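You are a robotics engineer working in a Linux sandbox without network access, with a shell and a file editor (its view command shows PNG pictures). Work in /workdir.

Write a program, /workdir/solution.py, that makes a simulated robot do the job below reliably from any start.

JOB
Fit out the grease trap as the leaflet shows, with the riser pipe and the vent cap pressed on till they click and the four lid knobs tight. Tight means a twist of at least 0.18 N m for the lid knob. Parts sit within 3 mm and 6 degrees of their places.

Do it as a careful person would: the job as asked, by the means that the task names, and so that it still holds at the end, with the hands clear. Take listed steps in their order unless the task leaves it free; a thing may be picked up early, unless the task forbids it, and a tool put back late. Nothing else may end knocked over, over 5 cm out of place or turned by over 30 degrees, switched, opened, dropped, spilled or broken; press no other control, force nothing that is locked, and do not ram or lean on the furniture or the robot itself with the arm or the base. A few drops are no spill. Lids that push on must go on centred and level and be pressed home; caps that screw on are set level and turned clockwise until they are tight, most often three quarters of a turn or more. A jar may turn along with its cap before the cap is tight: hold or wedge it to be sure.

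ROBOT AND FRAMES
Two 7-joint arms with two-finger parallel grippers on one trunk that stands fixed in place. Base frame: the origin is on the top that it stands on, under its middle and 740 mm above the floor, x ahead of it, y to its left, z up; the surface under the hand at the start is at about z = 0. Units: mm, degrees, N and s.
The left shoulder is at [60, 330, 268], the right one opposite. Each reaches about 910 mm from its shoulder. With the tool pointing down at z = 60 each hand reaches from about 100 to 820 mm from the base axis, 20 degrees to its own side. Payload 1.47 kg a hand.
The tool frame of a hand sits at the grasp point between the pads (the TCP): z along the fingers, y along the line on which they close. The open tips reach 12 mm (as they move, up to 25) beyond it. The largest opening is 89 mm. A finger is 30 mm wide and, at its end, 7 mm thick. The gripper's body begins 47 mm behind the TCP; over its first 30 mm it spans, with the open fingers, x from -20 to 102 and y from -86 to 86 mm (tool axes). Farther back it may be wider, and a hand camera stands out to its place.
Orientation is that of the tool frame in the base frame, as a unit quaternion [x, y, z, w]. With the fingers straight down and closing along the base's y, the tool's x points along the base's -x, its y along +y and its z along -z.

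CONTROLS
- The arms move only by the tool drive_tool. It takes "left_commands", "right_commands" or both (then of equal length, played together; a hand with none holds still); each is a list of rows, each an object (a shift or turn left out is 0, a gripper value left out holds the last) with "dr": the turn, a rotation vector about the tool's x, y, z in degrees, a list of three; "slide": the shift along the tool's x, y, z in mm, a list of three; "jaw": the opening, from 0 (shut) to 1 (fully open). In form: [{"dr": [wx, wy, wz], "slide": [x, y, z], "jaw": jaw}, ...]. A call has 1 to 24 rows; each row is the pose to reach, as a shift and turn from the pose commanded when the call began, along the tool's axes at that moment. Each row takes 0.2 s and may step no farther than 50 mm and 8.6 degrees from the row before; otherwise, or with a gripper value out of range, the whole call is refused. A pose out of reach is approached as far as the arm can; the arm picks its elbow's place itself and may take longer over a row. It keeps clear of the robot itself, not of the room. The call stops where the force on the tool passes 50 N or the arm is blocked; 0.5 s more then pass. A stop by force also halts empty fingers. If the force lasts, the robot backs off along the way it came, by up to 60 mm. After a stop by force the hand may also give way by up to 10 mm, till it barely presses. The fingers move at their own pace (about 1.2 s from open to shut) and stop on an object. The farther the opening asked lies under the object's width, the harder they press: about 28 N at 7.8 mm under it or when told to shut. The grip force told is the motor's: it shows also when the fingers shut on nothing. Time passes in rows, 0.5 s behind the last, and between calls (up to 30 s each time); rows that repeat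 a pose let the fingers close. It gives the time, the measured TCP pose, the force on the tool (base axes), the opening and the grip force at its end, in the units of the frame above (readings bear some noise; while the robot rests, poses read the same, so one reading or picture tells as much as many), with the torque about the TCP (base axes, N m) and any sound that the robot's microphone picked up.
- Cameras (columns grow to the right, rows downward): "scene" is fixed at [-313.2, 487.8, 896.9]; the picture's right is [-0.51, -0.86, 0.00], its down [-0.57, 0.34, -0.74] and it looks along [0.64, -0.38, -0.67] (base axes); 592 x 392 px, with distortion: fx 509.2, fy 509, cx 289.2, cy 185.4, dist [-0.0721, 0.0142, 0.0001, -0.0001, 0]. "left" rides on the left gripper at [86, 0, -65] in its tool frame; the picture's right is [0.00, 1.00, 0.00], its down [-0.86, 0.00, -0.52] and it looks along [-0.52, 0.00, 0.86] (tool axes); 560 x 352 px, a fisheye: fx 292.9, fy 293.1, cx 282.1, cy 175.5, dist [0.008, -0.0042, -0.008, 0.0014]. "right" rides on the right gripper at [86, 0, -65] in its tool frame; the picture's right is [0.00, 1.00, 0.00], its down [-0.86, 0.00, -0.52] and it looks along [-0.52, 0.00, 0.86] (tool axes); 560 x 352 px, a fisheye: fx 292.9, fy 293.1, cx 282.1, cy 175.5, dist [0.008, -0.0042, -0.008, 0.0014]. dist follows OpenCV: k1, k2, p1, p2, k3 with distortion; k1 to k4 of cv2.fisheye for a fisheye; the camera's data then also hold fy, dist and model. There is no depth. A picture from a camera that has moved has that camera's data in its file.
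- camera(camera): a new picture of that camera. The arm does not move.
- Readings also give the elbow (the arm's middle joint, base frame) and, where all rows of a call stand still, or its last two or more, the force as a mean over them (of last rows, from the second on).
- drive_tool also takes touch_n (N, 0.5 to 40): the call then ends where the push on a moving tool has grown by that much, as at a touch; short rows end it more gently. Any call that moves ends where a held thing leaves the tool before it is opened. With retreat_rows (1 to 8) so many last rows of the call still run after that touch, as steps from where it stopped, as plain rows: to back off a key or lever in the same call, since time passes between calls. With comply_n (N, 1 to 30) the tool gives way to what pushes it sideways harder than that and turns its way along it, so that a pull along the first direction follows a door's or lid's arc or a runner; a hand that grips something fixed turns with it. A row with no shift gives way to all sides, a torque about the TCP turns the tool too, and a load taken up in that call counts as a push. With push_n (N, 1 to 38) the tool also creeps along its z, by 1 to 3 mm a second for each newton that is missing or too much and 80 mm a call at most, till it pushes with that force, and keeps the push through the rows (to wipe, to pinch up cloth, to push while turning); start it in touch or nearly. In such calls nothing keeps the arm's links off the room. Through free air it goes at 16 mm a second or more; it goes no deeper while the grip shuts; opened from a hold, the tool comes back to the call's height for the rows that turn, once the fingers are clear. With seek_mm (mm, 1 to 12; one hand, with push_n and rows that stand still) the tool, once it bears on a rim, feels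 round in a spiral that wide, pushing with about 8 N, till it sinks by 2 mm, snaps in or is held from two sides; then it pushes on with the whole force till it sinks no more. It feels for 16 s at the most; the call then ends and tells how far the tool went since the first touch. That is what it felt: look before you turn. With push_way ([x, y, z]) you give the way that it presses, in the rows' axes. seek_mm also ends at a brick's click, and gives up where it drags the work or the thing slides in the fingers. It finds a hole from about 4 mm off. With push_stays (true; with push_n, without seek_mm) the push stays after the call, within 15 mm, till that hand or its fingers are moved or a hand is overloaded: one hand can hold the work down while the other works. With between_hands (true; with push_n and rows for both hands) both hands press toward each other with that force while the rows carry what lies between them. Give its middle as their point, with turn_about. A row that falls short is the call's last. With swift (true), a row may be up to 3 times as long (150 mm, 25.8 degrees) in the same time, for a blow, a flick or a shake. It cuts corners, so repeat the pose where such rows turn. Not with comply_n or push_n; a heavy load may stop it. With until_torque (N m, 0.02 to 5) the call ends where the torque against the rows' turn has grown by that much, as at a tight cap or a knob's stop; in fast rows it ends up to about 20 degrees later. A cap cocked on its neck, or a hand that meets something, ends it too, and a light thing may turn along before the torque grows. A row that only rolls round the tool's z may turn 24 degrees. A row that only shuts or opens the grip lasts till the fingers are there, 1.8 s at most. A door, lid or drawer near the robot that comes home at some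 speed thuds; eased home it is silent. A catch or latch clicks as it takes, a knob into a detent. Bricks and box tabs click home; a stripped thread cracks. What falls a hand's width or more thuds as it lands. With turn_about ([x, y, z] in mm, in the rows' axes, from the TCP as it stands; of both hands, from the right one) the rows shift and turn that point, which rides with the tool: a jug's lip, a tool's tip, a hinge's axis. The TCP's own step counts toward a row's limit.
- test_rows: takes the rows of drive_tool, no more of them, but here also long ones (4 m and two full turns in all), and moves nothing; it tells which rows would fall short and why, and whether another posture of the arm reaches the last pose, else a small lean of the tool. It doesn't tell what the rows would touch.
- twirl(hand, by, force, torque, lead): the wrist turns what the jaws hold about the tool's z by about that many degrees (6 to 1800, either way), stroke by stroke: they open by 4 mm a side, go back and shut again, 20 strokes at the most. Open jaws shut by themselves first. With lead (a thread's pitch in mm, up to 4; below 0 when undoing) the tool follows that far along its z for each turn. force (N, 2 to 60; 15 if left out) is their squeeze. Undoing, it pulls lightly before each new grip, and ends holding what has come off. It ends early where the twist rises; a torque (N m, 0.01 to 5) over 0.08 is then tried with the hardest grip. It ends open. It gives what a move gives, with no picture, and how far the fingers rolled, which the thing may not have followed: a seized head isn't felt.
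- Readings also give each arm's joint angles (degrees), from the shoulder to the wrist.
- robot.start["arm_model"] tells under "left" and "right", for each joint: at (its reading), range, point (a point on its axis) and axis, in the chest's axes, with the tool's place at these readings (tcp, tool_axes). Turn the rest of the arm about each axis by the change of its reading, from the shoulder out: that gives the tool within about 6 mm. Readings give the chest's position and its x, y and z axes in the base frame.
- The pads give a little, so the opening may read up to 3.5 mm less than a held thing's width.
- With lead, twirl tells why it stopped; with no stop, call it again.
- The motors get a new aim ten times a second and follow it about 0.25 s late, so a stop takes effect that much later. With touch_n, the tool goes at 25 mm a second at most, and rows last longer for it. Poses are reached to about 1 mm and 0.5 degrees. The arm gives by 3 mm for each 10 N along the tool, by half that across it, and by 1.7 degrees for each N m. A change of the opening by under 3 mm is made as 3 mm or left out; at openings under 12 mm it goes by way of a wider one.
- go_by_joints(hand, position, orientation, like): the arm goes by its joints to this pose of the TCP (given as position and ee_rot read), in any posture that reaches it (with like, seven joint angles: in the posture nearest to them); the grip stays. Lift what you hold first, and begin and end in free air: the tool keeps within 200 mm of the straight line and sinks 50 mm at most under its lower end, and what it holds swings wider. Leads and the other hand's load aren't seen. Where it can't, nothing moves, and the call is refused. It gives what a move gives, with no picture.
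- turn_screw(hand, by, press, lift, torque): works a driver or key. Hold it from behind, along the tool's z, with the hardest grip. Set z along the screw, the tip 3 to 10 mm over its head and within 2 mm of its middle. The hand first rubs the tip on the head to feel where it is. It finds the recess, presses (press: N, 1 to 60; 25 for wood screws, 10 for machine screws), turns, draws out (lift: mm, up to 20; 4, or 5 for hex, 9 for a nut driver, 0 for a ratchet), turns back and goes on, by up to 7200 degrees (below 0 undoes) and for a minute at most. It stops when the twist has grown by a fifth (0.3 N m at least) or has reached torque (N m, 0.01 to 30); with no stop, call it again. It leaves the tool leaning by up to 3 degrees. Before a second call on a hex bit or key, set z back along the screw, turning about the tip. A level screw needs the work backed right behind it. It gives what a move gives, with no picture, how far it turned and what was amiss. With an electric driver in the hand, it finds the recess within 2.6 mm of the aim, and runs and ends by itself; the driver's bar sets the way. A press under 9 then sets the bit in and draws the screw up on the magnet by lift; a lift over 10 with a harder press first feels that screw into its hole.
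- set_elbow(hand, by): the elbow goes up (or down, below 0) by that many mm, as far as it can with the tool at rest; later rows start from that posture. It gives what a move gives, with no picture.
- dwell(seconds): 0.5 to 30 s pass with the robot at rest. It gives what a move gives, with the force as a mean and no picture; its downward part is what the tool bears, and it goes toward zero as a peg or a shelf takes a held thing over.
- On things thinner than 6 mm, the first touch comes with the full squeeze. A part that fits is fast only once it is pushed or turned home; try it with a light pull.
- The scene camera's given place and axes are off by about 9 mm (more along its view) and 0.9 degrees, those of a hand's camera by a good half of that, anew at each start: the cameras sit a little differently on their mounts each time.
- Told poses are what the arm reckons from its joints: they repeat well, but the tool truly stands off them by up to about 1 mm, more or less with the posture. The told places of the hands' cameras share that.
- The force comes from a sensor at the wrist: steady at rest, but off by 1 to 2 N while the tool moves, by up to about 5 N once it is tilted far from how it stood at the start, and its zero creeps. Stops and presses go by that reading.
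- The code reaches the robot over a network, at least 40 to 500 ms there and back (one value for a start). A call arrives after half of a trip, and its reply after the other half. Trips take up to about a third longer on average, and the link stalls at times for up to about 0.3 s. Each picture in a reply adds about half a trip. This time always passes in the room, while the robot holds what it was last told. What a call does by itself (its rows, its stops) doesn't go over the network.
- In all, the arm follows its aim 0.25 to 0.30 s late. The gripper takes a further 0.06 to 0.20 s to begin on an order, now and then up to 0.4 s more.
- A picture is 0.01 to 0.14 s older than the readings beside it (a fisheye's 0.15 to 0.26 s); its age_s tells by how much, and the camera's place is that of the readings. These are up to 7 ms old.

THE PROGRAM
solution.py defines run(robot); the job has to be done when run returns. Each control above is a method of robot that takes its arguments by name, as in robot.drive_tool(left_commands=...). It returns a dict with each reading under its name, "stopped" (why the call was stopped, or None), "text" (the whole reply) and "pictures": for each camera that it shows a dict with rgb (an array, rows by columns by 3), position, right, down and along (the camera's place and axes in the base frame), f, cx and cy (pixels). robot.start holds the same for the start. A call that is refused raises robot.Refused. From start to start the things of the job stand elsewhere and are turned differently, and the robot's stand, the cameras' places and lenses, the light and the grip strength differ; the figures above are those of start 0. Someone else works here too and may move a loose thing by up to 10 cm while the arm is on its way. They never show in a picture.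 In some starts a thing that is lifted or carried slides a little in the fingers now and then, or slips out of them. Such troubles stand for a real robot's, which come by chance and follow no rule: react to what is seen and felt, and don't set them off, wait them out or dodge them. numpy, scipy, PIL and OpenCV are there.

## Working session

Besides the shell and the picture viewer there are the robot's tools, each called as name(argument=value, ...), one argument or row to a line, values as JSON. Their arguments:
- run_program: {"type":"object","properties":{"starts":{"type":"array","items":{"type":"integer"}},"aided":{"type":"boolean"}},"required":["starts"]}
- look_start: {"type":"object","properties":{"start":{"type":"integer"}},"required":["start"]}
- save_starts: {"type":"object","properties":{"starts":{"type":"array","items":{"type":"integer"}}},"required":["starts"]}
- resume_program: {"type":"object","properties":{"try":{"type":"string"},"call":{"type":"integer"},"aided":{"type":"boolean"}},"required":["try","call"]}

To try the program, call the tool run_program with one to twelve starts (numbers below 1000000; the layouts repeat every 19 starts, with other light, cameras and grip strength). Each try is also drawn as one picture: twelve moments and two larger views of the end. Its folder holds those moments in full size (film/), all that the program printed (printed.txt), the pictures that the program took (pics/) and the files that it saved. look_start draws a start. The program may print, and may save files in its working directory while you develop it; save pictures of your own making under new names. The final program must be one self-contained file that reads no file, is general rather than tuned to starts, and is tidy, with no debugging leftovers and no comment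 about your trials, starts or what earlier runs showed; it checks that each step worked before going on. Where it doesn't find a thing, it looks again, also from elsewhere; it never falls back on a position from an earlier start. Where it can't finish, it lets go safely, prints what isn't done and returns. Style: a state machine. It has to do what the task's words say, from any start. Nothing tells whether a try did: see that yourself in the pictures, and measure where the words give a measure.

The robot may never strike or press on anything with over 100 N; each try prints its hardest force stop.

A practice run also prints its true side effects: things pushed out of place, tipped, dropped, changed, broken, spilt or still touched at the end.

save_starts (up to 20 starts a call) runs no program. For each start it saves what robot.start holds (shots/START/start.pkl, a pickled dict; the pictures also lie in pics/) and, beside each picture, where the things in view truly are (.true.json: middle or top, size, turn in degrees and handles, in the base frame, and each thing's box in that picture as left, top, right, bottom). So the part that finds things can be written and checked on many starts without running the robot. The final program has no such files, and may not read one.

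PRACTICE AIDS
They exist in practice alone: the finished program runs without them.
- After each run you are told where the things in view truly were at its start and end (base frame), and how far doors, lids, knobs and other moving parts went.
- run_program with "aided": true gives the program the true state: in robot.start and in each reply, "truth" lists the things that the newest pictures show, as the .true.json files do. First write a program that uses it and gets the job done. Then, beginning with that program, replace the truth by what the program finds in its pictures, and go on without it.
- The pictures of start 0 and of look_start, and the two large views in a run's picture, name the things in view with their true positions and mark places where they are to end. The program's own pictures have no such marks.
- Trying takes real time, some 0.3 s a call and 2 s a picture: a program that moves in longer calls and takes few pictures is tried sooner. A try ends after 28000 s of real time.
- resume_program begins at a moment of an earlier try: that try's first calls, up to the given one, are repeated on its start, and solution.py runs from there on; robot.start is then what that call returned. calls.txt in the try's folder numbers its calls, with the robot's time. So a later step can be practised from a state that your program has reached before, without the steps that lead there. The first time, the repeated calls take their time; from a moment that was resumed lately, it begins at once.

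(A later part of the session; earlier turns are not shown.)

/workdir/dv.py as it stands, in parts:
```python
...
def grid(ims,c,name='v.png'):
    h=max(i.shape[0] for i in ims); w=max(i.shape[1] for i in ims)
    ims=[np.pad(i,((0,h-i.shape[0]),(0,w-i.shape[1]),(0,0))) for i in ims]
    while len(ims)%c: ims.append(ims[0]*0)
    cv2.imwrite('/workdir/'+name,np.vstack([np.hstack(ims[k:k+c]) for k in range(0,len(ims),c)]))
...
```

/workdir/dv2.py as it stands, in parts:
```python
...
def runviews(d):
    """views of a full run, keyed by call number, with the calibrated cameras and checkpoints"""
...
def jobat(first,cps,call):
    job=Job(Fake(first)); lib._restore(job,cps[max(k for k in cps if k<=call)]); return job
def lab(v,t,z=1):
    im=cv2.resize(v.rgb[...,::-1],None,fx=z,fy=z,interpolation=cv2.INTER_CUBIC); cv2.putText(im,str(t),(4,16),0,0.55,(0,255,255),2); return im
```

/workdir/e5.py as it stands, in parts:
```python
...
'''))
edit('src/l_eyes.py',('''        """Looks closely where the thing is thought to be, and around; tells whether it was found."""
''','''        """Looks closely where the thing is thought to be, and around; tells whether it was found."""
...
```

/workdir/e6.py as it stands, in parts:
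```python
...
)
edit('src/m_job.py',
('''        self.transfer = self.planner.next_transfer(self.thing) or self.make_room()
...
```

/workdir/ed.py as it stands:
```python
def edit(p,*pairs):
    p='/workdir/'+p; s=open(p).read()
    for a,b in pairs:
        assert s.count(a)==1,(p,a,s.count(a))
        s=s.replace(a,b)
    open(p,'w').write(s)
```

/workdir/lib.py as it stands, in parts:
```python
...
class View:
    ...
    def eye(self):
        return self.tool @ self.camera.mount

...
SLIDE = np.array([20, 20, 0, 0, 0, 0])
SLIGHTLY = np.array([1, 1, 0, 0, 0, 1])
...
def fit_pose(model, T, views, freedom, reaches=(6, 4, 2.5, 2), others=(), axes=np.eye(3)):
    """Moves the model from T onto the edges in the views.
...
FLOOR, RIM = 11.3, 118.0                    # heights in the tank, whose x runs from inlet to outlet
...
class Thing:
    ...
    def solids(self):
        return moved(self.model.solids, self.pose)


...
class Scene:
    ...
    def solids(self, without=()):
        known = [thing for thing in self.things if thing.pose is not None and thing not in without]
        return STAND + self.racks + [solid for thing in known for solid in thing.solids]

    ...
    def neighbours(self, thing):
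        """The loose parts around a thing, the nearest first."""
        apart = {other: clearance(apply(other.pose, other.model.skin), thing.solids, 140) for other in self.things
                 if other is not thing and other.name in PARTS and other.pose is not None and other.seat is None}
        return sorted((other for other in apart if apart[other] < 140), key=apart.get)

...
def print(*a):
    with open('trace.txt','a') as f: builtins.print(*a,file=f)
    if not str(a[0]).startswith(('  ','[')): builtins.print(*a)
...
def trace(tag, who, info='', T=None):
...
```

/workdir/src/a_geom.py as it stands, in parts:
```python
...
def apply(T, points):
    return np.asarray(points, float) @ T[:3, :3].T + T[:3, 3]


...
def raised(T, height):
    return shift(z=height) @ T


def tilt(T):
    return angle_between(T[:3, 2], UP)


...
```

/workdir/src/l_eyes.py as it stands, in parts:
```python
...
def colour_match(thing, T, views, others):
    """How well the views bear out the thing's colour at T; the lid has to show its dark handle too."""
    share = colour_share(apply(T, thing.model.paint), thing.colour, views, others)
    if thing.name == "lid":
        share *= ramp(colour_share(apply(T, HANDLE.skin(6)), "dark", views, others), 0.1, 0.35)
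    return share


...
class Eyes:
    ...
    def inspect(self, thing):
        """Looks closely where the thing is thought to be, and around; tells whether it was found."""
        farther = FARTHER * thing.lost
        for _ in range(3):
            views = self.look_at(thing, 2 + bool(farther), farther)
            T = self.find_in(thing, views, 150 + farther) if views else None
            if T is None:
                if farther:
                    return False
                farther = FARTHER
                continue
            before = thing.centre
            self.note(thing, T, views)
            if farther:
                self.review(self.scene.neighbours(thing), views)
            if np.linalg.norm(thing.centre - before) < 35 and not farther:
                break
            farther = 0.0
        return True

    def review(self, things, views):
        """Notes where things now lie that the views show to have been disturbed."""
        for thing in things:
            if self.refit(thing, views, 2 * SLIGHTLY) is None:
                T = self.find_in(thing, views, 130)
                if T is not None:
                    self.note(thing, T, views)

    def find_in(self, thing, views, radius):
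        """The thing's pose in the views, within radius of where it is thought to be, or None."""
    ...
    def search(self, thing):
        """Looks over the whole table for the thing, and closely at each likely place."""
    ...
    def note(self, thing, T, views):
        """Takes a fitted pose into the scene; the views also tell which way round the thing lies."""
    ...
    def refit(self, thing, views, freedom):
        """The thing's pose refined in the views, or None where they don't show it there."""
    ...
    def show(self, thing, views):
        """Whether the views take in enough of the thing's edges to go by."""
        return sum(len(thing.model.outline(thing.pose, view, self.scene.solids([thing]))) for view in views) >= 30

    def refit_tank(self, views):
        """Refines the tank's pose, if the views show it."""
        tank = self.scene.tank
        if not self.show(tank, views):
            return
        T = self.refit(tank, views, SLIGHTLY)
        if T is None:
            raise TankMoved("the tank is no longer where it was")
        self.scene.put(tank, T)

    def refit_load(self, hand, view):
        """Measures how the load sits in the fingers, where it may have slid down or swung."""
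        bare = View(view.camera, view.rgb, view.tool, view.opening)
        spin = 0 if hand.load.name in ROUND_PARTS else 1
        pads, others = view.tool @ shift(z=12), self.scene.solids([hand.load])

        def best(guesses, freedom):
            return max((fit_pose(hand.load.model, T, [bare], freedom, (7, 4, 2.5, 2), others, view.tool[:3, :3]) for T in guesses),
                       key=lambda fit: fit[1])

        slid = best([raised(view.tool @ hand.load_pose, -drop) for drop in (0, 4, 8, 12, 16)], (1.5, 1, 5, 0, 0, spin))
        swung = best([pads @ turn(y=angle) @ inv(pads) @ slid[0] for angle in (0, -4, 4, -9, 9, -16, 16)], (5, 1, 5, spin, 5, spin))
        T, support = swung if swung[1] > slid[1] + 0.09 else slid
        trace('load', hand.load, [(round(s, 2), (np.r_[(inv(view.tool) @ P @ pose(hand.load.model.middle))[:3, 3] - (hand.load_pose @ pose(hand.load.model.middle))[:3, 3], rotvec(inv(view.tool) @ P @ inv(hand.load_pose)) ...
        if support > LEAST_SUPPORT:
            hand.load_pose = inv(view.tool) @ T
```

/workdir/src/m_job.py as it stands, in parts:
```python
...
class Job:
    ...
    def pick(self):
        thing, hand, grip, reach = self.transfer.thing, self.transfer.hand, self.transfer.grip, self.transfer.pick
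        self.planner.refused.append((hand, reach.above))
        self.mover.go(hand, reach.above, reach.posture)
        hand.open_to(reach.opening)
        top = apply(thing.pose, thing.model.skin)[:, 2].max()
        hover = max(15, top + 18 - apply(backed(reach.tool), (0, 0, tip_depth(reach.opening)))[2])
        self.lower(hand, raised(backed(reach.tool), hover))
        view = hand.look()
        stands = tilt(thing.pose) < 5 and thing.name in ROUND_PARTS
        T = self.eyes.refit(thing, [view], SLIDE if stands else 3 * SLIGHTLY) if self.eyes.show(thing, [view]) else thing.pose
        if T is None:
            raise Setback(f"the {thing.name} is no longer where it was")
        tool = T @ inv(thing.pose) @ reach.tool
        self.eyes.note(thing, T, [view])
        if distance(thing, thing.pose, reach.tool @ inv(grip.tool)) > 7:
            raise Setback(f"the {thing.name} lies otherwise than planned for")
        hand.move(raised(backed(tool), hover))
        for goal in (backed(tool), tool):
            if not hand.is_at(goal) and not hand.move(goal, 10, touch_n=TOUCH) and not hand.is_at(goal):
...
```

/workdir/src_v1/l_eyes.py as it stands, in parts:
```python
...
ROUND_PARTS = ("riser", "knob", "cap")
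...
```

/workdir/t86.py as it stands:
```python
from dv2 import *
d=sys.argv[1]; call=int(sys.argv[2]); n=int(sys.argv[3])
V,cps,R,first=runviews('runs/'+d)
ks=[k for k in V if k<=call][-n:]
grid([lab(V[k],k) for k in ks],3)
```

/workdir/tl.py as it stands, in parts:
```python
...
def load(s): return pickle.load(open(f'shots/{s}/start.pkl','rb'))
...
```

View /workdir/v.png

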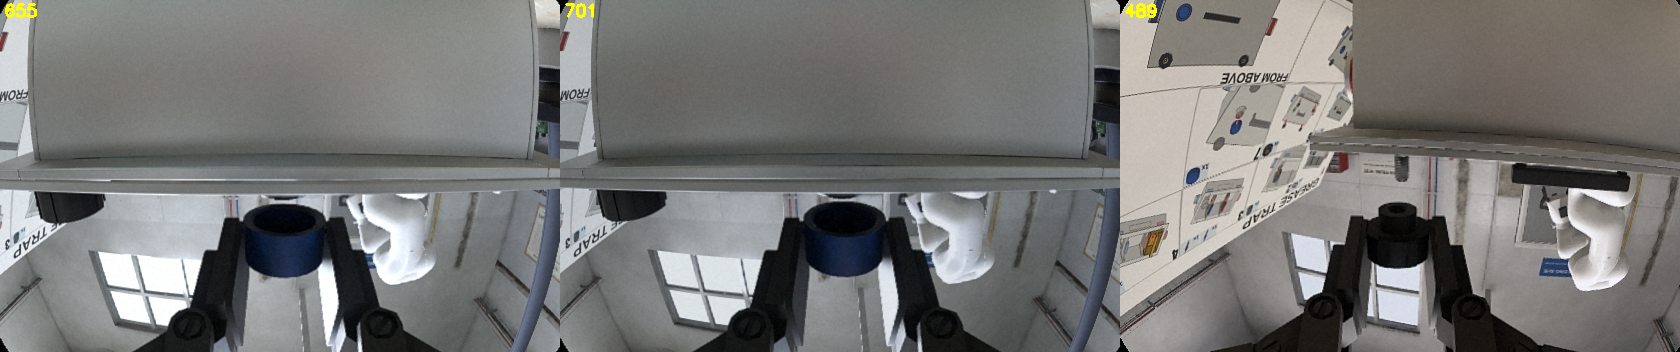

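```bash
cd /workdir; cat > t95.py <<'E'
from dv2 import *
import re
ims=[]
for d,pat in (('050_start201','inspect outlet'),('050_start204','inspect outlet'),('050_start204','inspect riser'),('050_start206','inspect knob'),('050_start199','inspect knob'),('050_start198','inspect inlet')):
    V,cps,R,first=runviews('runs/'+d); ks=[int(l.split()[0]) for l in open(f'runs/{d}/trace.txt') if pat in l]
    k=ks[3] if '206' in d else ks[1] if '198' in d else ks[-1]; ims.append(lab(V[k],d[-3:]+' '+str(k)))
grid(ims,3)
E
python3 t95.py; grep -A60 "DROPPED knob" runs/050_start206/trace.txt | grep "inspect\|Setb\|plan" | sed 's/\[(.*)\]//' | cut -c1-150 | head; echo; grep -A90 "DROPPED riser" runs/050_start204/trace.txt | grep "inspect riser\|Setb\|plan\|drag" | sed 's/\[(.*)\]//' | cut -c1-150 | head -24;echo; grep -A120 "DROPPED outlet" runs/050_start201/trace.txt | grep "inspect\|Setb\|plan\|drag" | sed 's/\[(.*)\]//' | cut -c1-170 | head -16
```

```text
Setback in INSERT: dropped on purpose
Setback in RECOVER: the knob slipped out of the fingers
   514 inspect knob  at [ 210.2 -104.9   12.5] t58.8 err [ 76.2 -35.9   2.5] true t0
   572 inspect knob  at [ 231.7 -104.5  124.4] t16.0 err [-30.3 -76.5 106.4] true t0
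   579 inspect knob  at [ 232.3 -104.3  124.4] t16.0 err [-29.7 -76.3 106.4] true t0
   588 inspect knob  at [211.1 -57.2  13.5] t90.0 err [-50.9 -29.2  -4.5] true t0
   600 inspect knob  at [ 198.2 -343.   134.5] t90.0 err [  64.2 -274.   124.5] true t0
   609 inspect knob  at [ 372.6 -326.8  134.5] t90.0 err [ 110.6 -298.8  116.5] true t0
   616 inspect knob  at [ 687.4 -423.8   13.5] t90.0 err [ 425.4 -395.8   -4.5] true t0
   623 inspect knob  at [ 689.4 -437.1   21.8] t90.0 err [ 427.4 -409.1    3.8] true t0

Setback in SET_DOWN: dropped on purpose
Setback in RECOVER: the riser slipped out of the fingers
   83 inspect riser  at [292.4 134.7  19.3] t90.0 err [ 0.4 -0.3 -0.7] true t92
   89 inspect riser  at [292.9 134.8  19.3] t90.0 err [ 0.9 -0.2 -0.7] true t92
Setback in PLAN: no hand can take the riser as it lies
   98 inspect riser  at [292.3 134.7  19.3] t90.0 err [ 0.3 -0.3 -0.7] true t92
   104 inspect riser  at [292.6 134.7  19.3] t90.0 err [ 0.6 -0.3 -0.7] true t92
Setback in PLAN: no hand can take the riser as it lies
   113 inspect riser  at [292.3 134.9  19.3] t90.0 err [ 0.3 -0.1 -0.7] true t92
   119 inspect riser  at [293.  134.7  19.3] t90.0 err [ 1.  -0.3 -0.7] true t92
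Setback in PLAN: no hand can take the riser as it lies
   128 inspect riser  at [292.3 135.2  19.3] t90.0 err [ 0.3  0.2 -0.7] true t92
   134 inspect riser  at [292.9 134.9  19.3] t90.0 err [ 0.9 -0.1 -0.7] true t92
Setback in PLAN: no hand can take the riser as it lies
   143 inspect riser  at [292.3 134.8  19.3] t90.0 err [ 0.3 -0.2 -0.7] true t92
   149 inspect riser  at [293.  134.7  19.3] t90.0 err [ 1.  -0.3 -0.7] true t92
Setback in PLAN: no hand can take the riser as it lies
   158 inspect riser  at [292.1 134.6  19.3] t90.0 err [ 0.1 -0.4 -0.7] true t92
   164 inspect riser  at [292.6 134.3  19.3] t90.0 err [ 0.6 -0.7 -0.7] true t92
Setback in PLAN: no hand can take the riser as it lies
   173 inspect riser  at [292.3 134.7  19.3] t90.0 err [ 0.3 -0.3 -0.7] true t92
   179 inspect riser  at [292.4 134.6  19.3] t90.0 err [ 0.4 -0.4 -0.7] true t92
Setback in PLAN: no hand can take the riser as it lies
   188 inspect riser  at [292.1 134.9  19.3] t90.0 err [ 0.1 -0.1 -0.7] true t92

Setback in INSERT: dropped on purpose
Setback in RECOVER: the outlet baffle slipped out of the fingers
   278 inspect outlet baffle  at [ 351.8 -223.1   59.1] t91.4 err [2.8 2.9 1.1] true t90 dyaw -88.4
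   284 inspect outlet baffle  at [ 350.8 -224.3   59.6] t89.2 err [1.8 1.7 1.6] true t90 dyaw 89.9
   284 drag left (array([ 321.44, -224.57,  132.47]), 0, array([22.,  0.,  0.])) 
   294 dragged left (array([ 339. , -229.2,   93.1]), array([-4.4, -5.5,  6.6]), '') 
   307 inspect outlet baffle  at [ 349.9 -221.2   52.6] t84.1 err [ 0.9  4.8 -5.4] true t90 dyaw -89.5
   313 inspect outlet baffle  at [ 349.6 -222.8   56.7] t87.6 err [ 0.6  3.2 -1.3] true t90 dyaw -88.7
   313 drag left (array([ 320.32, -226.  ,  135.82]), 25, array([ 8.42, 20.33,  0.  ])) 
   317 dragged left (array([ 320.7, -226.1,   96.2]), array([ 0.4, -0.4,  0.6]), '') 
   329 inspect outlet baffle  at [ 348.7 -220.2   50.9] t81.3 err [-0.3  5.8 -7.1] true t90 dyaw 89.6
   335 inspect outlet baffle  at [ 349.1 -224.1   61.2] t88.4 err [0.1 1.9 3.2] true t90 dyaw -90.0
   335 drag left (array([ 320.46, -225.8 ,  135.97]), 25, array([ 6.36, -6.36,  0.  ])) 
   341 dragged left (array([ 324.9, -231.4,   96.9]), array([-3. ,  3.1,  8.4]), '') 
   357 inspect outlet baffle  at [ 351.  -222.    56.3] t87.5 err [ 2.   4.  -1.7] true t90 dyaw -89.6
   363 inspect outlet baffle  at [ 350.5 -223.7   58.3] t88.2 err [1.5 2.3 0.3] true t90 dyaw 89.9
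```

View /workdir/v.png

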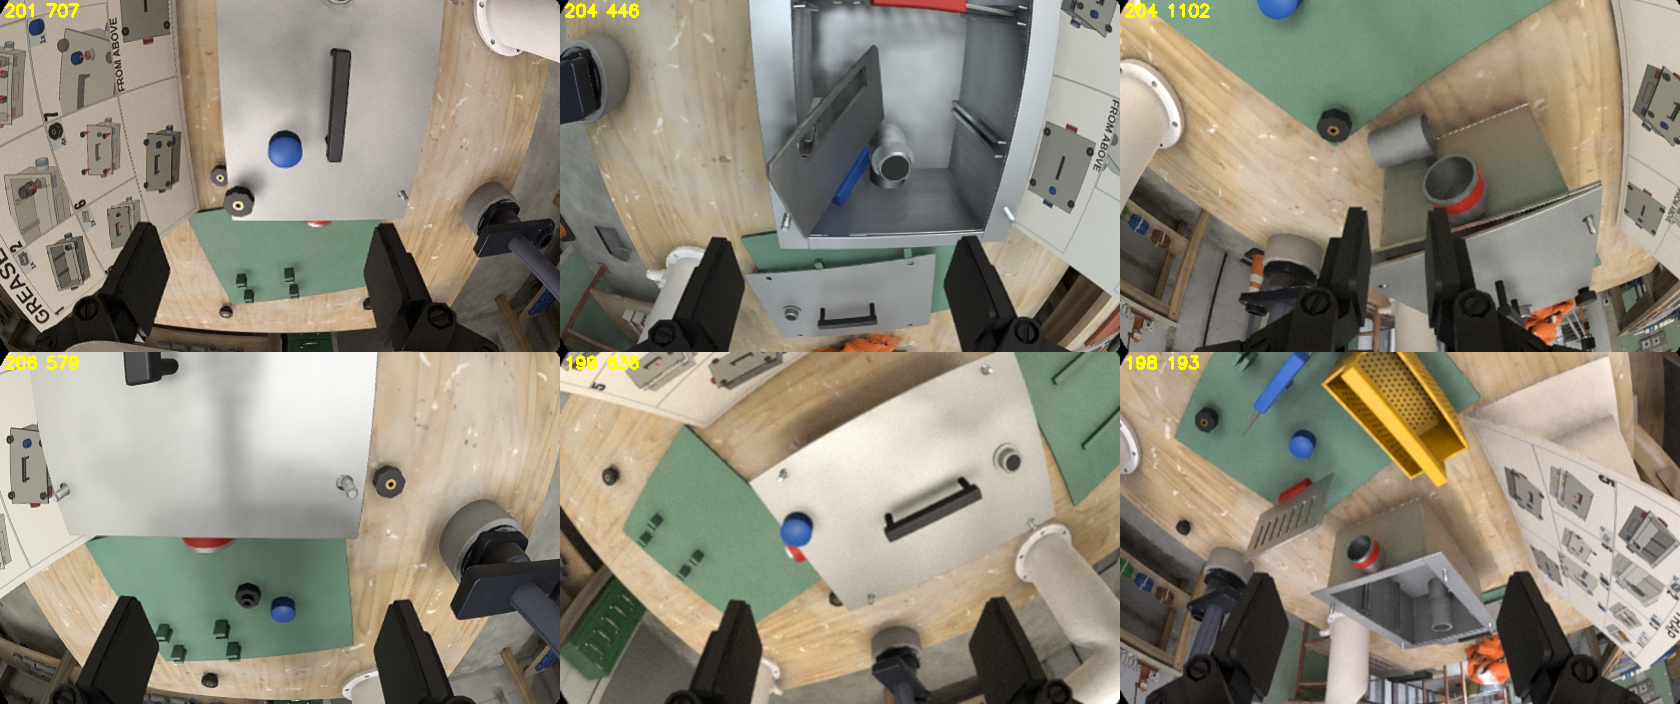

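```bash
cd /workdir; grep -A75 "DROPPED knob" runs/050_start206/trace.txt | grep -v "^\[.*RECOVER" | sed 's/(0.0[0-9]*, -*0.[0-9]*), //g; s/((0.0[0-9]*), -*0.[0-9]*), //g' | cut -c1-210 | head -50; grep "stock knob\|stock cap" runs/050_start206/trace.txt | cut -c1-120;  python3 t86.py 050_start206 514 3
```

```text
DROPPED knob share 0.50 [333.   4. 232.]
Setback in INSERT: dropped on purpose
Setback in RECOVER: the knob slipped out of the fingers
[504 t1036 cpu160] LOCATE knob
   514 inspect knob [(0.14, 0.39), ((0.12), 0.13), ((0.04), -0.06)] at [ 210.2 -104.9   12.5] t58.8 err [ 76.2 -35.9   2.5] true t0
   572 inspect knob [(0.28, 0.58), (0.15, 0.32), (0.13, 0.38), (0.21, 0.62), ((0.17), 0.35), ((0.17), 0.35), ((0.15), 0.3), ((0.14), 0.29)] at [ 231.7 -104.5  124.4] t16.0 err [-30.3 -76.5 106.4] true t0
   572 refit knob (0.75, 0.72, 0.5) at [261.3 -28.9  18. ] t0.0 err [-0.7 -0.9  0. ] true t0
   572 refit knob (0.62, 0.93, 1.4) at [133.9 -68.7  10. ] t0.0 err [-0.1  0.3  0. ] true t0
   579 inspect knob [(0.0, 0.0)] at [ 232.3 -104.3  124.4] t16.0 err [-29.7 -76.3 106.4] true t0
   588 inspect knob [(0.0, 0.01)] at [211.1 -57.2  13.5] t90.0 err [-50.9 -29.2  -4.5] true t0
   600 inspect knob [(0.13, 0.23), (0.1, 0.31), ((0.1), 0.13), ((0.13), 0.12), ((0.1), 0.04), ((0.09), 0.03)] at [ 198.2 -343.   134.5] t90.0 err [  64.2 -274.   124.5] true t0
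   609 inspect knob [(0.1, 0.24), (0.12, 0.22), (0.1, 0.38), (0.11, 0.39), ((0.16), 0.18), ((0.15), 0.14), ((0.15), 0.14), ((0.14), 0.13)] at [ 372.6 -326.8  134.5] t90.0 err [ 110.6 -298.8  116.5] true t0
   616 inspect knob [(0.18, 0.52), (0.11, 0.35), ((0.0), -0.15)] at [ 687.4 -423.8   13.5] t90.0 err [ 425.4 -395.8   -4.5] true t0
   623 inspect knob [(0.01, 0.26)] at [ 689.4 -437.1   21.8] t90.0 err [ 427.4 -409.1    3.8] true t0
   632 inspect knob [(0.04, 0.21)] at [ 688.1 -423.8   13.5] t90.0 err [ 426.1 -395.8   -4.5] true t0
   695 inspect knob [(0.1, 0.22), (0.22, 0.38), ((0.14), 0.13), ((0.13), 0.11), ((0.13), 0.11), ((0.12), 0.1)] at [ 263.5 -348.1   17.4] t75.4 err [ 129.5 -279.1    7.4] true t0
   702 inspect knob [(0.07, 0.14)] at [ 262.3 -347.4   17.4] t75.4 err [ 128.3 -278.4    7.4] true t0
   711 inspect knob [(0.21, 0.37)] at [ 266.9 -348.    17.4] t75.4 err [ 132.9 -279.     7.4] true t0
[711 t1376 cpu213] PLAN knob
Setback in PLAN: no hand can take the knob as it lies
[711 t1376 cpu218] LOCATE knob
   720 inspect knob [(0.1, 0.22), (0.21, 0.36), ((0.14), 0.14), ((0.13), 0.1), ((0.13), 0.1), ((0.12), 0.09)] at [ 271.2 -348.7   17.4] t75.4 err [ 137.2 -279.7    7.4] true t0
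   727 inspect knob [(0.0, 0.0)] at [ 253.  -357.5   13.5] t90.0 err [ 119.  -288.5    3.5] true t0
   733 inspect knob [(0.18, 0.49), (0.1, 0.25), (0.26, 0.43)] at [ 277.3 -347.6   17.4] t75.4 err [ 143.3 -278.6    7.4] true t0
[733 t1414 cpu227] PLAN knob
Setback in PLAN: no hand can take the knob as it lies
[733 t1414 cpu233] LOCATE knob
   739 inspect knob [(0.23, 0.51), (0.16, 0.4), (0.31, 0.52), ((0.1), 0.05), ((0.04), -0.07)] at [ 206.5 -257.9   13.5] t90.0 err [  72.5 -188.9    3.5] true t0
   742 inspect knob [(0.19, 0.57), (0.1, 0.36), (0.38, 0.63)] at [ 205.6 -253.4   16.3] t111.5 err [  71.6 -184.4    6.3] true t0
[742 t1439 cpu239] PLAN knob
Setback in PLAN: no hand can take the knob as it lies
[742 t1439 cpu244] LOCATE knob
   751 inspect knob [(0.12, 0.28), (0.15, 0.68), ((0.05), -0.05)] at [ 179.2 -243.3   44.6] t125.3 err [  45.2 -174.3   34.6] true t0
   810 inspect knob [(0.2, 0.45), (0.19, 0.38), (0.1, 0.19), (0.12, 0.39), ((0.08), 0.01)] at [ 311.3 -349.    12.8] t63.3 err [  49.3 -321.    -5.2] true t0
   816 inspect knob [(0.26, 0.55), (0.26, 0.45)] at [ 252.1 -352.    19. ] t63.3 err [ 118.1 -283.     9. ] true t0
   824 inspect knob [(0.11, 0.19)] at [ 256.  -348.2   19. ] t63.3 err [ 122.  -279.2    9. ] true t0
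[824 t1570 cpu262] PLAN knob
Setback in PLAN: no hand can take the knob as it lies
[824 t1570 cpu266] LOCATE knob
   833 inspect knob [(0.1, 0.2), (0.1, 0.22), (0.19, 0.32), (0.19, 0.57), ((0.12), 0.08), ((0.11), 0.06), ((0.1), 0.05), ((0.08), 0.0)] at [ 260.1 -350.3   19. ] t63.3 err [ 126.1 -281.3    9. ] true t0
   839 inspect knob [(0.03, 0.06)] at [ 370.2 -106.3  128.1] t31.6 err [108.2 -78.3 110.1] true t0
   848 inspect knob [(0.05, 0.12)] at [302.2 -74.4  13.5] t90.0 err [ 40.2 -46.4  -4.5] true t0
   911 inspect knob [(0.42, 0.86), ((0.19), 0.4)] at [ 402.2 -329.2  137.3] t7.9 err [ 140.2 -301.2  119.3] true t0
   919 inspect knob [(0.01, 0.04)] at [ 388.9 -301.    10. ] t180.0 err [ 126.9 -273.    -8. ] true t0
   928 inspect knob [(0.01, 0.06)] at [ 395.6 -331.6  137.3] t7.9 err [ 133.6 -303.6  119.3] true t0
   940 inspect knob [((0.0), -0.15)] at [ -32.  -959.4   11.8] t55.0 err [-166.  -890.4    1.8] true t0
   947 inspect knob [((0.11), 0.3), ((0.02), 0.05)] at [ 291.5 -238.   134.5] t90.0 err [  29.5 -210.   116.5] true t0
   957 inspect knob [(0.13, 0.53), ((0.05), 0.07)] at [ 158.9 -282.1  130.6] t22.0 err [  24.9 -213.1  120.6] true t0
   1021 inspect knob [(0.12, 0.22), ((0.13), 0.11), ((0.01), -0.12)] at [ 294.5 -264.3  134.5] t90.0 err [  32.5 -236.3  116.5] true t0
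   1028 inspect knob [(0.11, 0.19), ((0.0), -0.15)] at [ 690.2 -679.4   13.5] t90.0 err [ 428.2 -651.4   -4.5] true t0
   52 stock knob (0.57, 0.81) at [ 94.1 236.   10. ] t0.0 err [-0.9  0.   0. ] true t0
   52 stock knob (0.41, 0.79) at [358.5 296.1  10. ] t0.0 err [-0.5 -0.9  0. ] true t0
   52 stock knob (0.4, 0.71) at [135.2 -68.2  10. ] t0.0 err [ 0.2 -0.2  0. ] true t0
   52 stock knob (0.28, 0.66) at [261.7 -28.6  18. ] t0.0 err [-0.3 -0.6  0. ] true t0
   52 stock cap (0.6, 0.73) at [272.7  73.   17.2] t0.0 err [-0.3 -0.  -0.8] true t0
```

View /workdir/v.png

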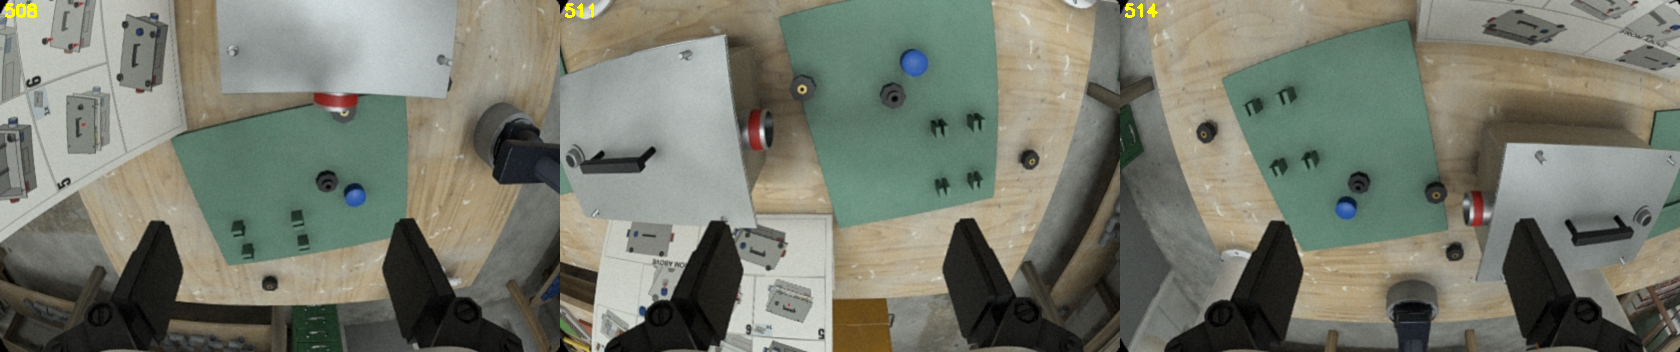

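```bash
cd /workdir; cat > e8.py <<'E'
from ed import edit
edit('src/l_eyes.py',("""            T = self.find_in(thing, views, 150 + farther) if views else None
            if T is None:
""","""            T = self.find_in(thing, views, 150 + farther) if views else None
            if T is None and views and farther and self.review(self.scene.neighbours(thing), views):
                T = self.find_in(thing, views, 150 + farther)       # it may lie where it has knocked another part away
            if T is None:
"""),("""        \"\"\"Notes where things now lie that the views show to have been disturbed.\"\"\"
        for thing in things:
            if self.refit(thing, views, 2 * SLIGHTLY) is None:
                T = self.find_in(thing, views, 130)
                if T is not None:
                    self.note(thing, T, views)
""","""        \"\"\"Notes where things now lie that the views show to have been disturbed; tells whether there were any.\"\"\"
        disturbed = False
        for thing in things:
            if self.show(thing, views) and self.refit(thing, views, 2 * SLIGHTLY) is None:
                T = self.find_in(thing, views, 130)
                if T is not None:
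                    self.note(thing, T, views)
                    disturbed = True
        return disturbed
"""),("""    def refit_tank(self, views):
        \"\"\"Refines the tank's pose, if the views show it.\"\"\"
        tank = self.scene.tank
""","""    def confirm(self, thing, view):
        \"\"\"The thing's pose as a last look before the grip gives it, or None where it has gone.\"\"\"
        if not self.show(thing, [view]):
            return thing.pose
        stands = tilt(thing.pose) < 5 and thing.name in ROUND_PARTS
        T = self.refit(thing, [view], SLIDE if stands else 3 * SLIGHTLY)
        if T is None and thing.colour == "black" and colour_match(thing, thing.pose, [view], self.scene.solids([thing])) > 0.65:
            return thing.pose
        return T

    def refit_tank(self, views):
        \"\"\"Refines the tank's pose, if the views show it from above.\"\"\"
        tank, views = self.scene.tank, [view for view in views if view.eye[2, 3] > RIM + 20]
"""),("""        def best(guesses, freedom):
            return max((fit_pose(hand.load.model, T, [bare], freedom, (7, 4, 2.5, 2), others, view.tool[:3, :3]) for T in guesses),
                       key=lambda fit: fit[1])

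        slid = best([raised(view.tool @ hand.load_pose, -drop) for drop in (0, 4, 8, 12, 16)], (1.5, 1, 5, 0, 0, spin))
""","""        def best(guesses, freedom):
            fits = [fit_pose(model, T, [bare], freedom, (7, 4, 2.5, 2), others, view.tool[:3, :3]) for T in guesses]
            fits = [(T, support - 0.005 * np.linalg.norm(apply(T - held, model.middle))) for T, support in fits]
            return max(fits, key=lambda fit: fit[1])

        slid = best([raised(held, -drop) for drop in (0, 4, 8, 12, 16)], (1.5, 1, 5, 0, 0, spin))
"""),("""        spin = 0 if hand.load.name in ROUND_PARTS else 1
""","""        model, held = hand.load.model, view.tool @ hand.load_pose
        spin = 0 if model.name in ROUND_PARTS else 1
"""))
edit('src/m_job.py',("""        stands = tilt(thing.pose) < 5 and thing.name in ROUND_PARTS
        T = self.eyes.refit(thing, [view], SLIDE if stands else 3 * SLIGHTLY) if self.eyes.show(thing, [view]) else thing.pose
""","""        T = self.eyes.confirm(thing, view)
"""))
E
PYTHONPATH=. python3 e8.py; grep -n "def apply" -A4 src/a_geom.py; cat > t96.py <<'E'
from dv2 import *
V,cps,R,first=runviews('runs/050_start206'); job=jobat(first,cps,513); th=job.thing; E=job.eyes
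views=[V[k] for k in V if k<=514][-3:]
print(E.review(job.scene.neighbours(th),views)); T=E.find_in(th,views,260); print(apply(T,th.model.middle),tilt(T))
for d,k in (('050_start200',655),('050_start200',701),('050_start202',489)):
    V,cps,R,first=runviews('runs/'+d); print(V[k].eye[2,3])
# heights of the camera at all looks with a load, nominal runs
import glob
for d in sorted(glob.glob('runs/049*'))[:4]:
    V,cps,R,first=runviews(d); print(np.sort([v.eye[2,3] for v in V.values()])[:12].round())
E
python3 t96.py; cat runs/0{42,49,50}*/trace.txt | grep " load " | python3 -c "
import sys,re,numpy as np
for l in sys.stdin:
    m=re.search(r'load (.*?) (\[\(.*\)\]) at',l); a,b=eval(m[2]); d=np.linalg.norm(a[1][:3])
    if d>4.5: print(l[:200].strip())
" | head -30
```

```text
44:def apply(T, points):
45-    return np.asarray(points, float) @ T[:3, :3].T + T[:3, 3]
46-
47-
48-def rotvec(T):
True
[275.03  75.32  18.  ] 180.0
102.34167031612773
101.987391484533
98.69626935760569
[ 85.  91. 104. 138. 154. 155. 160. 168. 178. 191. 194. 213.]
[ 98. 110. 122. 132. 141. 151. 165. 184. 190. 203. 209. 211.]
[103. 111. 112. 130. 135. 143. 146. 168. 176. 180. 193. 203.]
[ 97. 105. 116. 119. 121. 121. 126. 166. 167. 178. 192. 203.]
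259 load lid [(0.42, [-0.6, 0.4, 5.7, -0.0, -0.0, -0.1]), (0.56, [-0.7, 0.4, 6.1, -0.1, -1.0, 0.0])] at [ 284.2 -209.2  198.5] t0.7
606 load knob [(0.34, [4.5, -0.1, -3.4, -0.0, 0.0, -0.0]), (0.36, [0.9, 0.1, -1.8, 0.0, 15.3, 0.0])] at [ 419.  -263.9  151.4] t0.3
147 load inlet baffle [(0.6, [-0.9, 0.5, 15.2, -0.0, 0.0, 0.0]), (0.74, [-1.5, 0.3, 15.0, 0.6, -0.6, 0.0])] at [355.1 -93.6 220.7] t1.0
181 load outlet baffle [(0.66, [-0.2, 0.5, 5.5, -0.0, 0.0, 0.2]), (0.67, [-0.3, 0.4, 5.5, 0.2, -0.1, 0.2])] at [259.5 -91.1 228.7] t0.4
196 load outlet baffle [(0.5, [-4.2, -0.0, 14.0, 0.0, 0.0, 0.1]), (0.65, [10.8, -0.0, 7.1, -0.1, 13.3, 0.3])] at [ 260.2 -103.3  229.8] t13.0
272 load lid [(0.57, [-0.1, 0.3, 8.2, 0.0, -0.0, -0.0]), (0.63, [-0.1, 0.3, 7.8, -0.1, -0.6, -0.1])] at [309.6 -91.7 196.8] t0.2
152 load inlet baffle [(0.64, [-0.8, 0.7, 7.6, -0.0, -0.0, -0.1]), (0.68, [-1.0, 0.7, 7.5, 0.2, -0.3, -0.0])] at [335.6  35.1 228.7] t0.1
529 load cap [(0.77, [0.3, 0.1, 15.9, 0.0, 0.0, 0.0]), (0.75, [1.2, 0.1, 16.1, 0.0, 3.5, 0.0])] at [335.6 -99.7 124.2] t0.0
158 load inlet baffle [(0.67, [-0.9, 0.3, 7.0, -0.0, -0.0, 0.1]), (0.68, [-0.9, 0.3, 6.9, 0.0, -0.2, 0.1])] at [ 286.  -164.2  229.6] t0.2
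268 load lid [(0.52, [-0.2, 0.4, 6.0, 0.0, -0.0, 0.0]), (0.61, [-0.3, 0.5, 6.1, 0.2, -0.5, -0.0])] at [ 284.8 -209.3  198.6] t0.1
76 load riser [(0.56, [-0.5, -0.1, 6.6, -0.0, -0.0, 0.0]), (0.57, [-0.4, -0.0, 6.4, -0.0, -16.0, 0.0])] at [435.8 145.5 198. ] t90.3
285 load lid [(0.51, [-0.5, 0.4, 7.0, 0.0, -0.0, -0.2]), (0.53, [-0.5, 0.4, 7.0, 0.0, -0.2, -0.2])] at [ 334.  -159.4  197.4] t0.2
484 load knob [(0.56, [12.1, -0.1, 0.5, -0.0, -0.0, -0.0]), (0.59, [10.2, -0.1, 2.1, -0.0, -2.6, -0.0])] at [419.9 439.8 144.1] t0.1 err [  0.9   0.8 -11.9] true t4
256 load inlet baffle [(0.61, [-5.0, 0.3, 4.5, -0.0, 0.0, 0.1]), (0.75, [2.8, 0.3, -4.8, -0.5, -10.1, 0.3])] at [ 592.3 -574.4  194.2] t97.1 err [1.3 1.6 8.2] true t85 dyaw 2.4
663 load cap [(0.75, [0.4, 0.1, 15.5, 0.0, -0.0, -0.0]), (0.75, [1.3, 0.1, 16.8, -0.0, 6.1, 0.0])] at [ 334.  -250.8  125.7] t0.5 err [ -0.    2.2 -18.3] true t2
277 load outlet baffle [(0.66, [-0.5, 0.5, 6.5, 0.0, -0.0, 0.2]), (0.67, [-0.5, 0.4, 6.5, 0.1, 0.0, 0.2])] at [ 336.1 -110.8  227.7] t0.0 err [ 0.1 -0.8 -1.3] true t0 dyaw -0.2
456 load knob [(0.35, [7.4, 1.6, 9.1, 0.0, 0.0, 0.0]), (0.33, [-2.0, 1.5, 12.7, -0.0, -18.8, 0.0])] at [136.3 178.5 192.8] t90.0 err [ -1.7  -1.5 -11.2] true t90
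487 load knob [(0.59, [3.8, -0.3, -3.1, 0.0, -0.0, 0.0]), (0.61, [2.0, -0.2, -1.7, 0.0, -1.4, -0.0])] at [ 418.9 -162.9  152.1] t0.3 err [-0.1 -1.9 -2.9] true t1
701 load cap [(0.69, [16.0, 0.3, 3.7, 0.0, -0.0, -0.0]), (0.78, [25.5, -0.3, -5.6, -0.0, 2.8, 0.0])] at [ 333.9 -162.8  133.7] t2.7 err [ -0.1  -8.8 -20.3] true t2
717 load cap [(0.29, [12.5, -0.1, 1.9, -0.0, -0.0, 0.0]), (0.31, [10.7, 0.4, 3.6, 0.0, -3.2, -0.0])] at [ 334.8 -153.3  235.2] t0.3 err [ -0.2  -9.3 -30.8] true t2
721 load cap [(0.45, [12.9, -0.1, 2.0, -0.0, -0.0, 0.0]), (0.46, [12.9, 0.3, 4.5, -0.0, 0.5, 0.0])] at [ 334.9 -153.1  143.6] t0.3 err [ -0.1 -10.1 -32.4] true t2
737 load cap [(0.36, [15.2, -0.2, 3.3, -0.0, -0.0, -0.0]), (0.39, [15.0, 0.3, 5.7, 0.0, -4.1, -0.0])] at [ 334.8 -151.9  219.2] t0.1 err [ -0.2  -9.9 -46.8] true t2
741 load cap [(0.43, [4.5, -0.0, 1.2, -0.0, -0.0, -0.0]), (0.63, [5.3, -0.0, 1.4, -0.0, 5.0, -0.0])] at [ 335.2 -151.3  151.6] t4.8 err [  0.2  -9.3 -52.4] true t2
502 load basket [(0.71, [0.7, 0.4, 6.3, -0.0, -0.0, -0.3]), (0.71, [0.9, 0.3, 6.3, 0.1, -0.3, -0.4])] at [ 335.  -124.   229.5] t0.2 err [2.  1.  0.5] true t0 dyaw 0.4
637 load knob [(0.74, [-3.1, 0.5, 3.6, -0.0, -0.0, 0.0]), (0.8, [-2.7, 0.5, 3.9, -0.0, 2.6, 0.0])] at [ 418.7 -110.3  206. ] t0.2 err [-1.3 -0.3 -3. ] true t2
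283 load outlet baffle [(0.36, [2.2, 0.9, 5.2, -0.0, -0.0, 0.4]), (0.44, [3.1, 1.3, -3.7, -0.2, -13.5, 1.0])] at [593.  554.6 184.2] t87.0 err [ 2.  -6.4 19.2] true t56 dyaw 0.6
382 load lid [(0.51, [-0.2, 0.7, 6.4, 0.0, 0.0, 0.0]), (0.58, [-0.2, 0.7, 6.2, 0.0, -0.5, 0.0])] at [296.3 130.9 198.5] t0.1 err [ 1.3 -0.1  0.5] true t1 dyaw -0.2
512 load lid [(0.28, [2.0, 0.3, -4.2, -0.0, -0.0, 0.1]), (0.4, [1.7, 0.2, -3.4, 0.5, -1.0, -0.3])] at [335.1  -7.4 169.2] t1.8 err [1.1 4.6 3.2] true t3 dyaw -0.1
532 load lid [(0.27, [-2.4, -0.4, 5.7, -0.0, -0.0, -0.1]), (0.58, [-0.4, -0.8, -0.1, 2.5, -0.9, -0.4])] at [334.2  -9.8 162.8] t3.5 err [ 0.2  1.2 -0.2] true t4 dyaw -0.4
584 load lid [(0.32, [-3.2, -0.5, 6.2, -0.0, -0.0, 0.1]), (0.6, [-0.2, -0.7, -0.1, 2.6, -0.3, -0.4])] at [334.2  -9.4 161.8] t3.3 err [0.2 1.6 0.8] true t3 dyaw -0.3
```

```bash
cd /workdir && ls && ls src && cat final.py && cat build.sh && wc src/*
```

```text
T38.pkl
base0.py
build.sh
cal0.py
cal1.py
cal2.py
cal3.py
cal_0.pkl
cal_1.pkl
cal_10.pkl
cal_13.pkl
cal_17.pkl
cal_3.pkl
cal_4.pkl
cal_5.pkl
cal_6.pkl
cal_7.pkl
cases.pkl
cfg.txt
cfg112.txt
col.py
dbg.py
det1.py
det2.py
det3.py
devlog.py
devrun.py
dim1.py
dim2.py
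dim3.py
dv.py
dv2.py
dv3.py
e1.py
e2.py
e3.py
e4.py
e5.py
e6.py
e7.py
e8.py
ed.py
final.py
final_v1.py
final_v2.py
h1.py
h2.py
h3.py
head.txt
inh.py
lib.py
ln.sh
m0.png
m12.png
m18.png
m6.png
meas.py
mklib.sh
mont.py
om.py
pics
pics.py
pics2.py
q1.py
refs.py
rl.py
rs.py
rs.sh
runs
s1.txt
s2.txt
shots
sim0.py
sim1.py
sim2.py
sim3.py
sim4.py
sim5.py
sim6.py
sim7.py
simall.sh
solution.py
src
src_bak_0100
src_bak_0210
src_bak_0415
src_bak_1105
src_bak_1630
src_bak_1750
src_bak_1930
src_v1
start0
t30.py
t31.py
t32.py
t33.py
t34.py
t35.py
t36.py
t37.py
t38.py
t40.py
t41.npy
t41.py
t42.py
t43.py
t44.py
t45.py
t46.py
t47.py
t48.py
t50.py
t51.py
t52.py
t53.py
t54.py
t55.py
t56.py
t57.py
t58.py
t59.py
t60.py
t61.npy
t61.py
t62.py
t63.py
t64.py
t70.py
t71.py
t72.py
t73.py
t74.py
t75.py
t76.py
t77.py
t80.py
t81.py
t82.py
t83.py
t84.py
t85.py
t86.py
t87.py
t88.py
t89.py
t90.py
t91.py
t92.py
t93.py
t94.py
t95.py
t96.py
t_data.py
t_man1.py
t_man2.py
t_meas.py
t_probe.py
t_probe2.py
t_settle.py
t_survey.py
tl.py
tmp1.py
tr.sh
trace.txt
v.png
v2.png
x_hand.py
a_geom.py
b_shapes.py
c_arm.py
d_view.py
e_fit.py
f_parts.py
g_find.py
h_scene.py
i_hand.py
j_plan.py
k_move.py
l_eyes.py
m_job.py
# builds the final solution.py: sources without trace calls, with the header and the entry point
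import glob,re,ast
s=open('head.txt').read()+''.join(open(f).read() for f in sorted(glob.glob('src/[a-y]_*.py')))
s=''.join(l for l in s.splitlines(True) if not re.match(r'\s*trace\(',l))
s+='\n\ndef run(robot):\n    Job(robot).run()\n'
ast.parse(s); assert 'trace' not in s and 'open(' not in s
open('solution.py','w').write(s); print(len(s.splitlines()),'lines, longest',max(map(len,s.splitlines())))
#!/bin/bash
# build.sh extra... : core sources followed by the given files
cd /workdir; cat src/[a-y]_*.py "$@" > solution.py; python3 -c "import ast;ast.parse(open('solution.py').read())"
   104    294   2450 src/a_geom.py
   161    877   6830 src/b_shapes.py
   105    711   5506 src/c_arm.py
   229   1464  11726 src/d_view.py
   100    526   4307 src/e_fit.py
   204   1509  10998 src/f_parts.py
   303   1972  15800 src/g_find.py
   168   1072   8589 src/h_scene.py
   126    557   5456 src/i_hand.py
   415   2705  22241 src/j_plan.py
    59    266   2504 src/k_move.py
   315   2131  18008 src/l_eyes.py
   412   1736  17780 src/m_job.py
  2701  15820 132195 total
```

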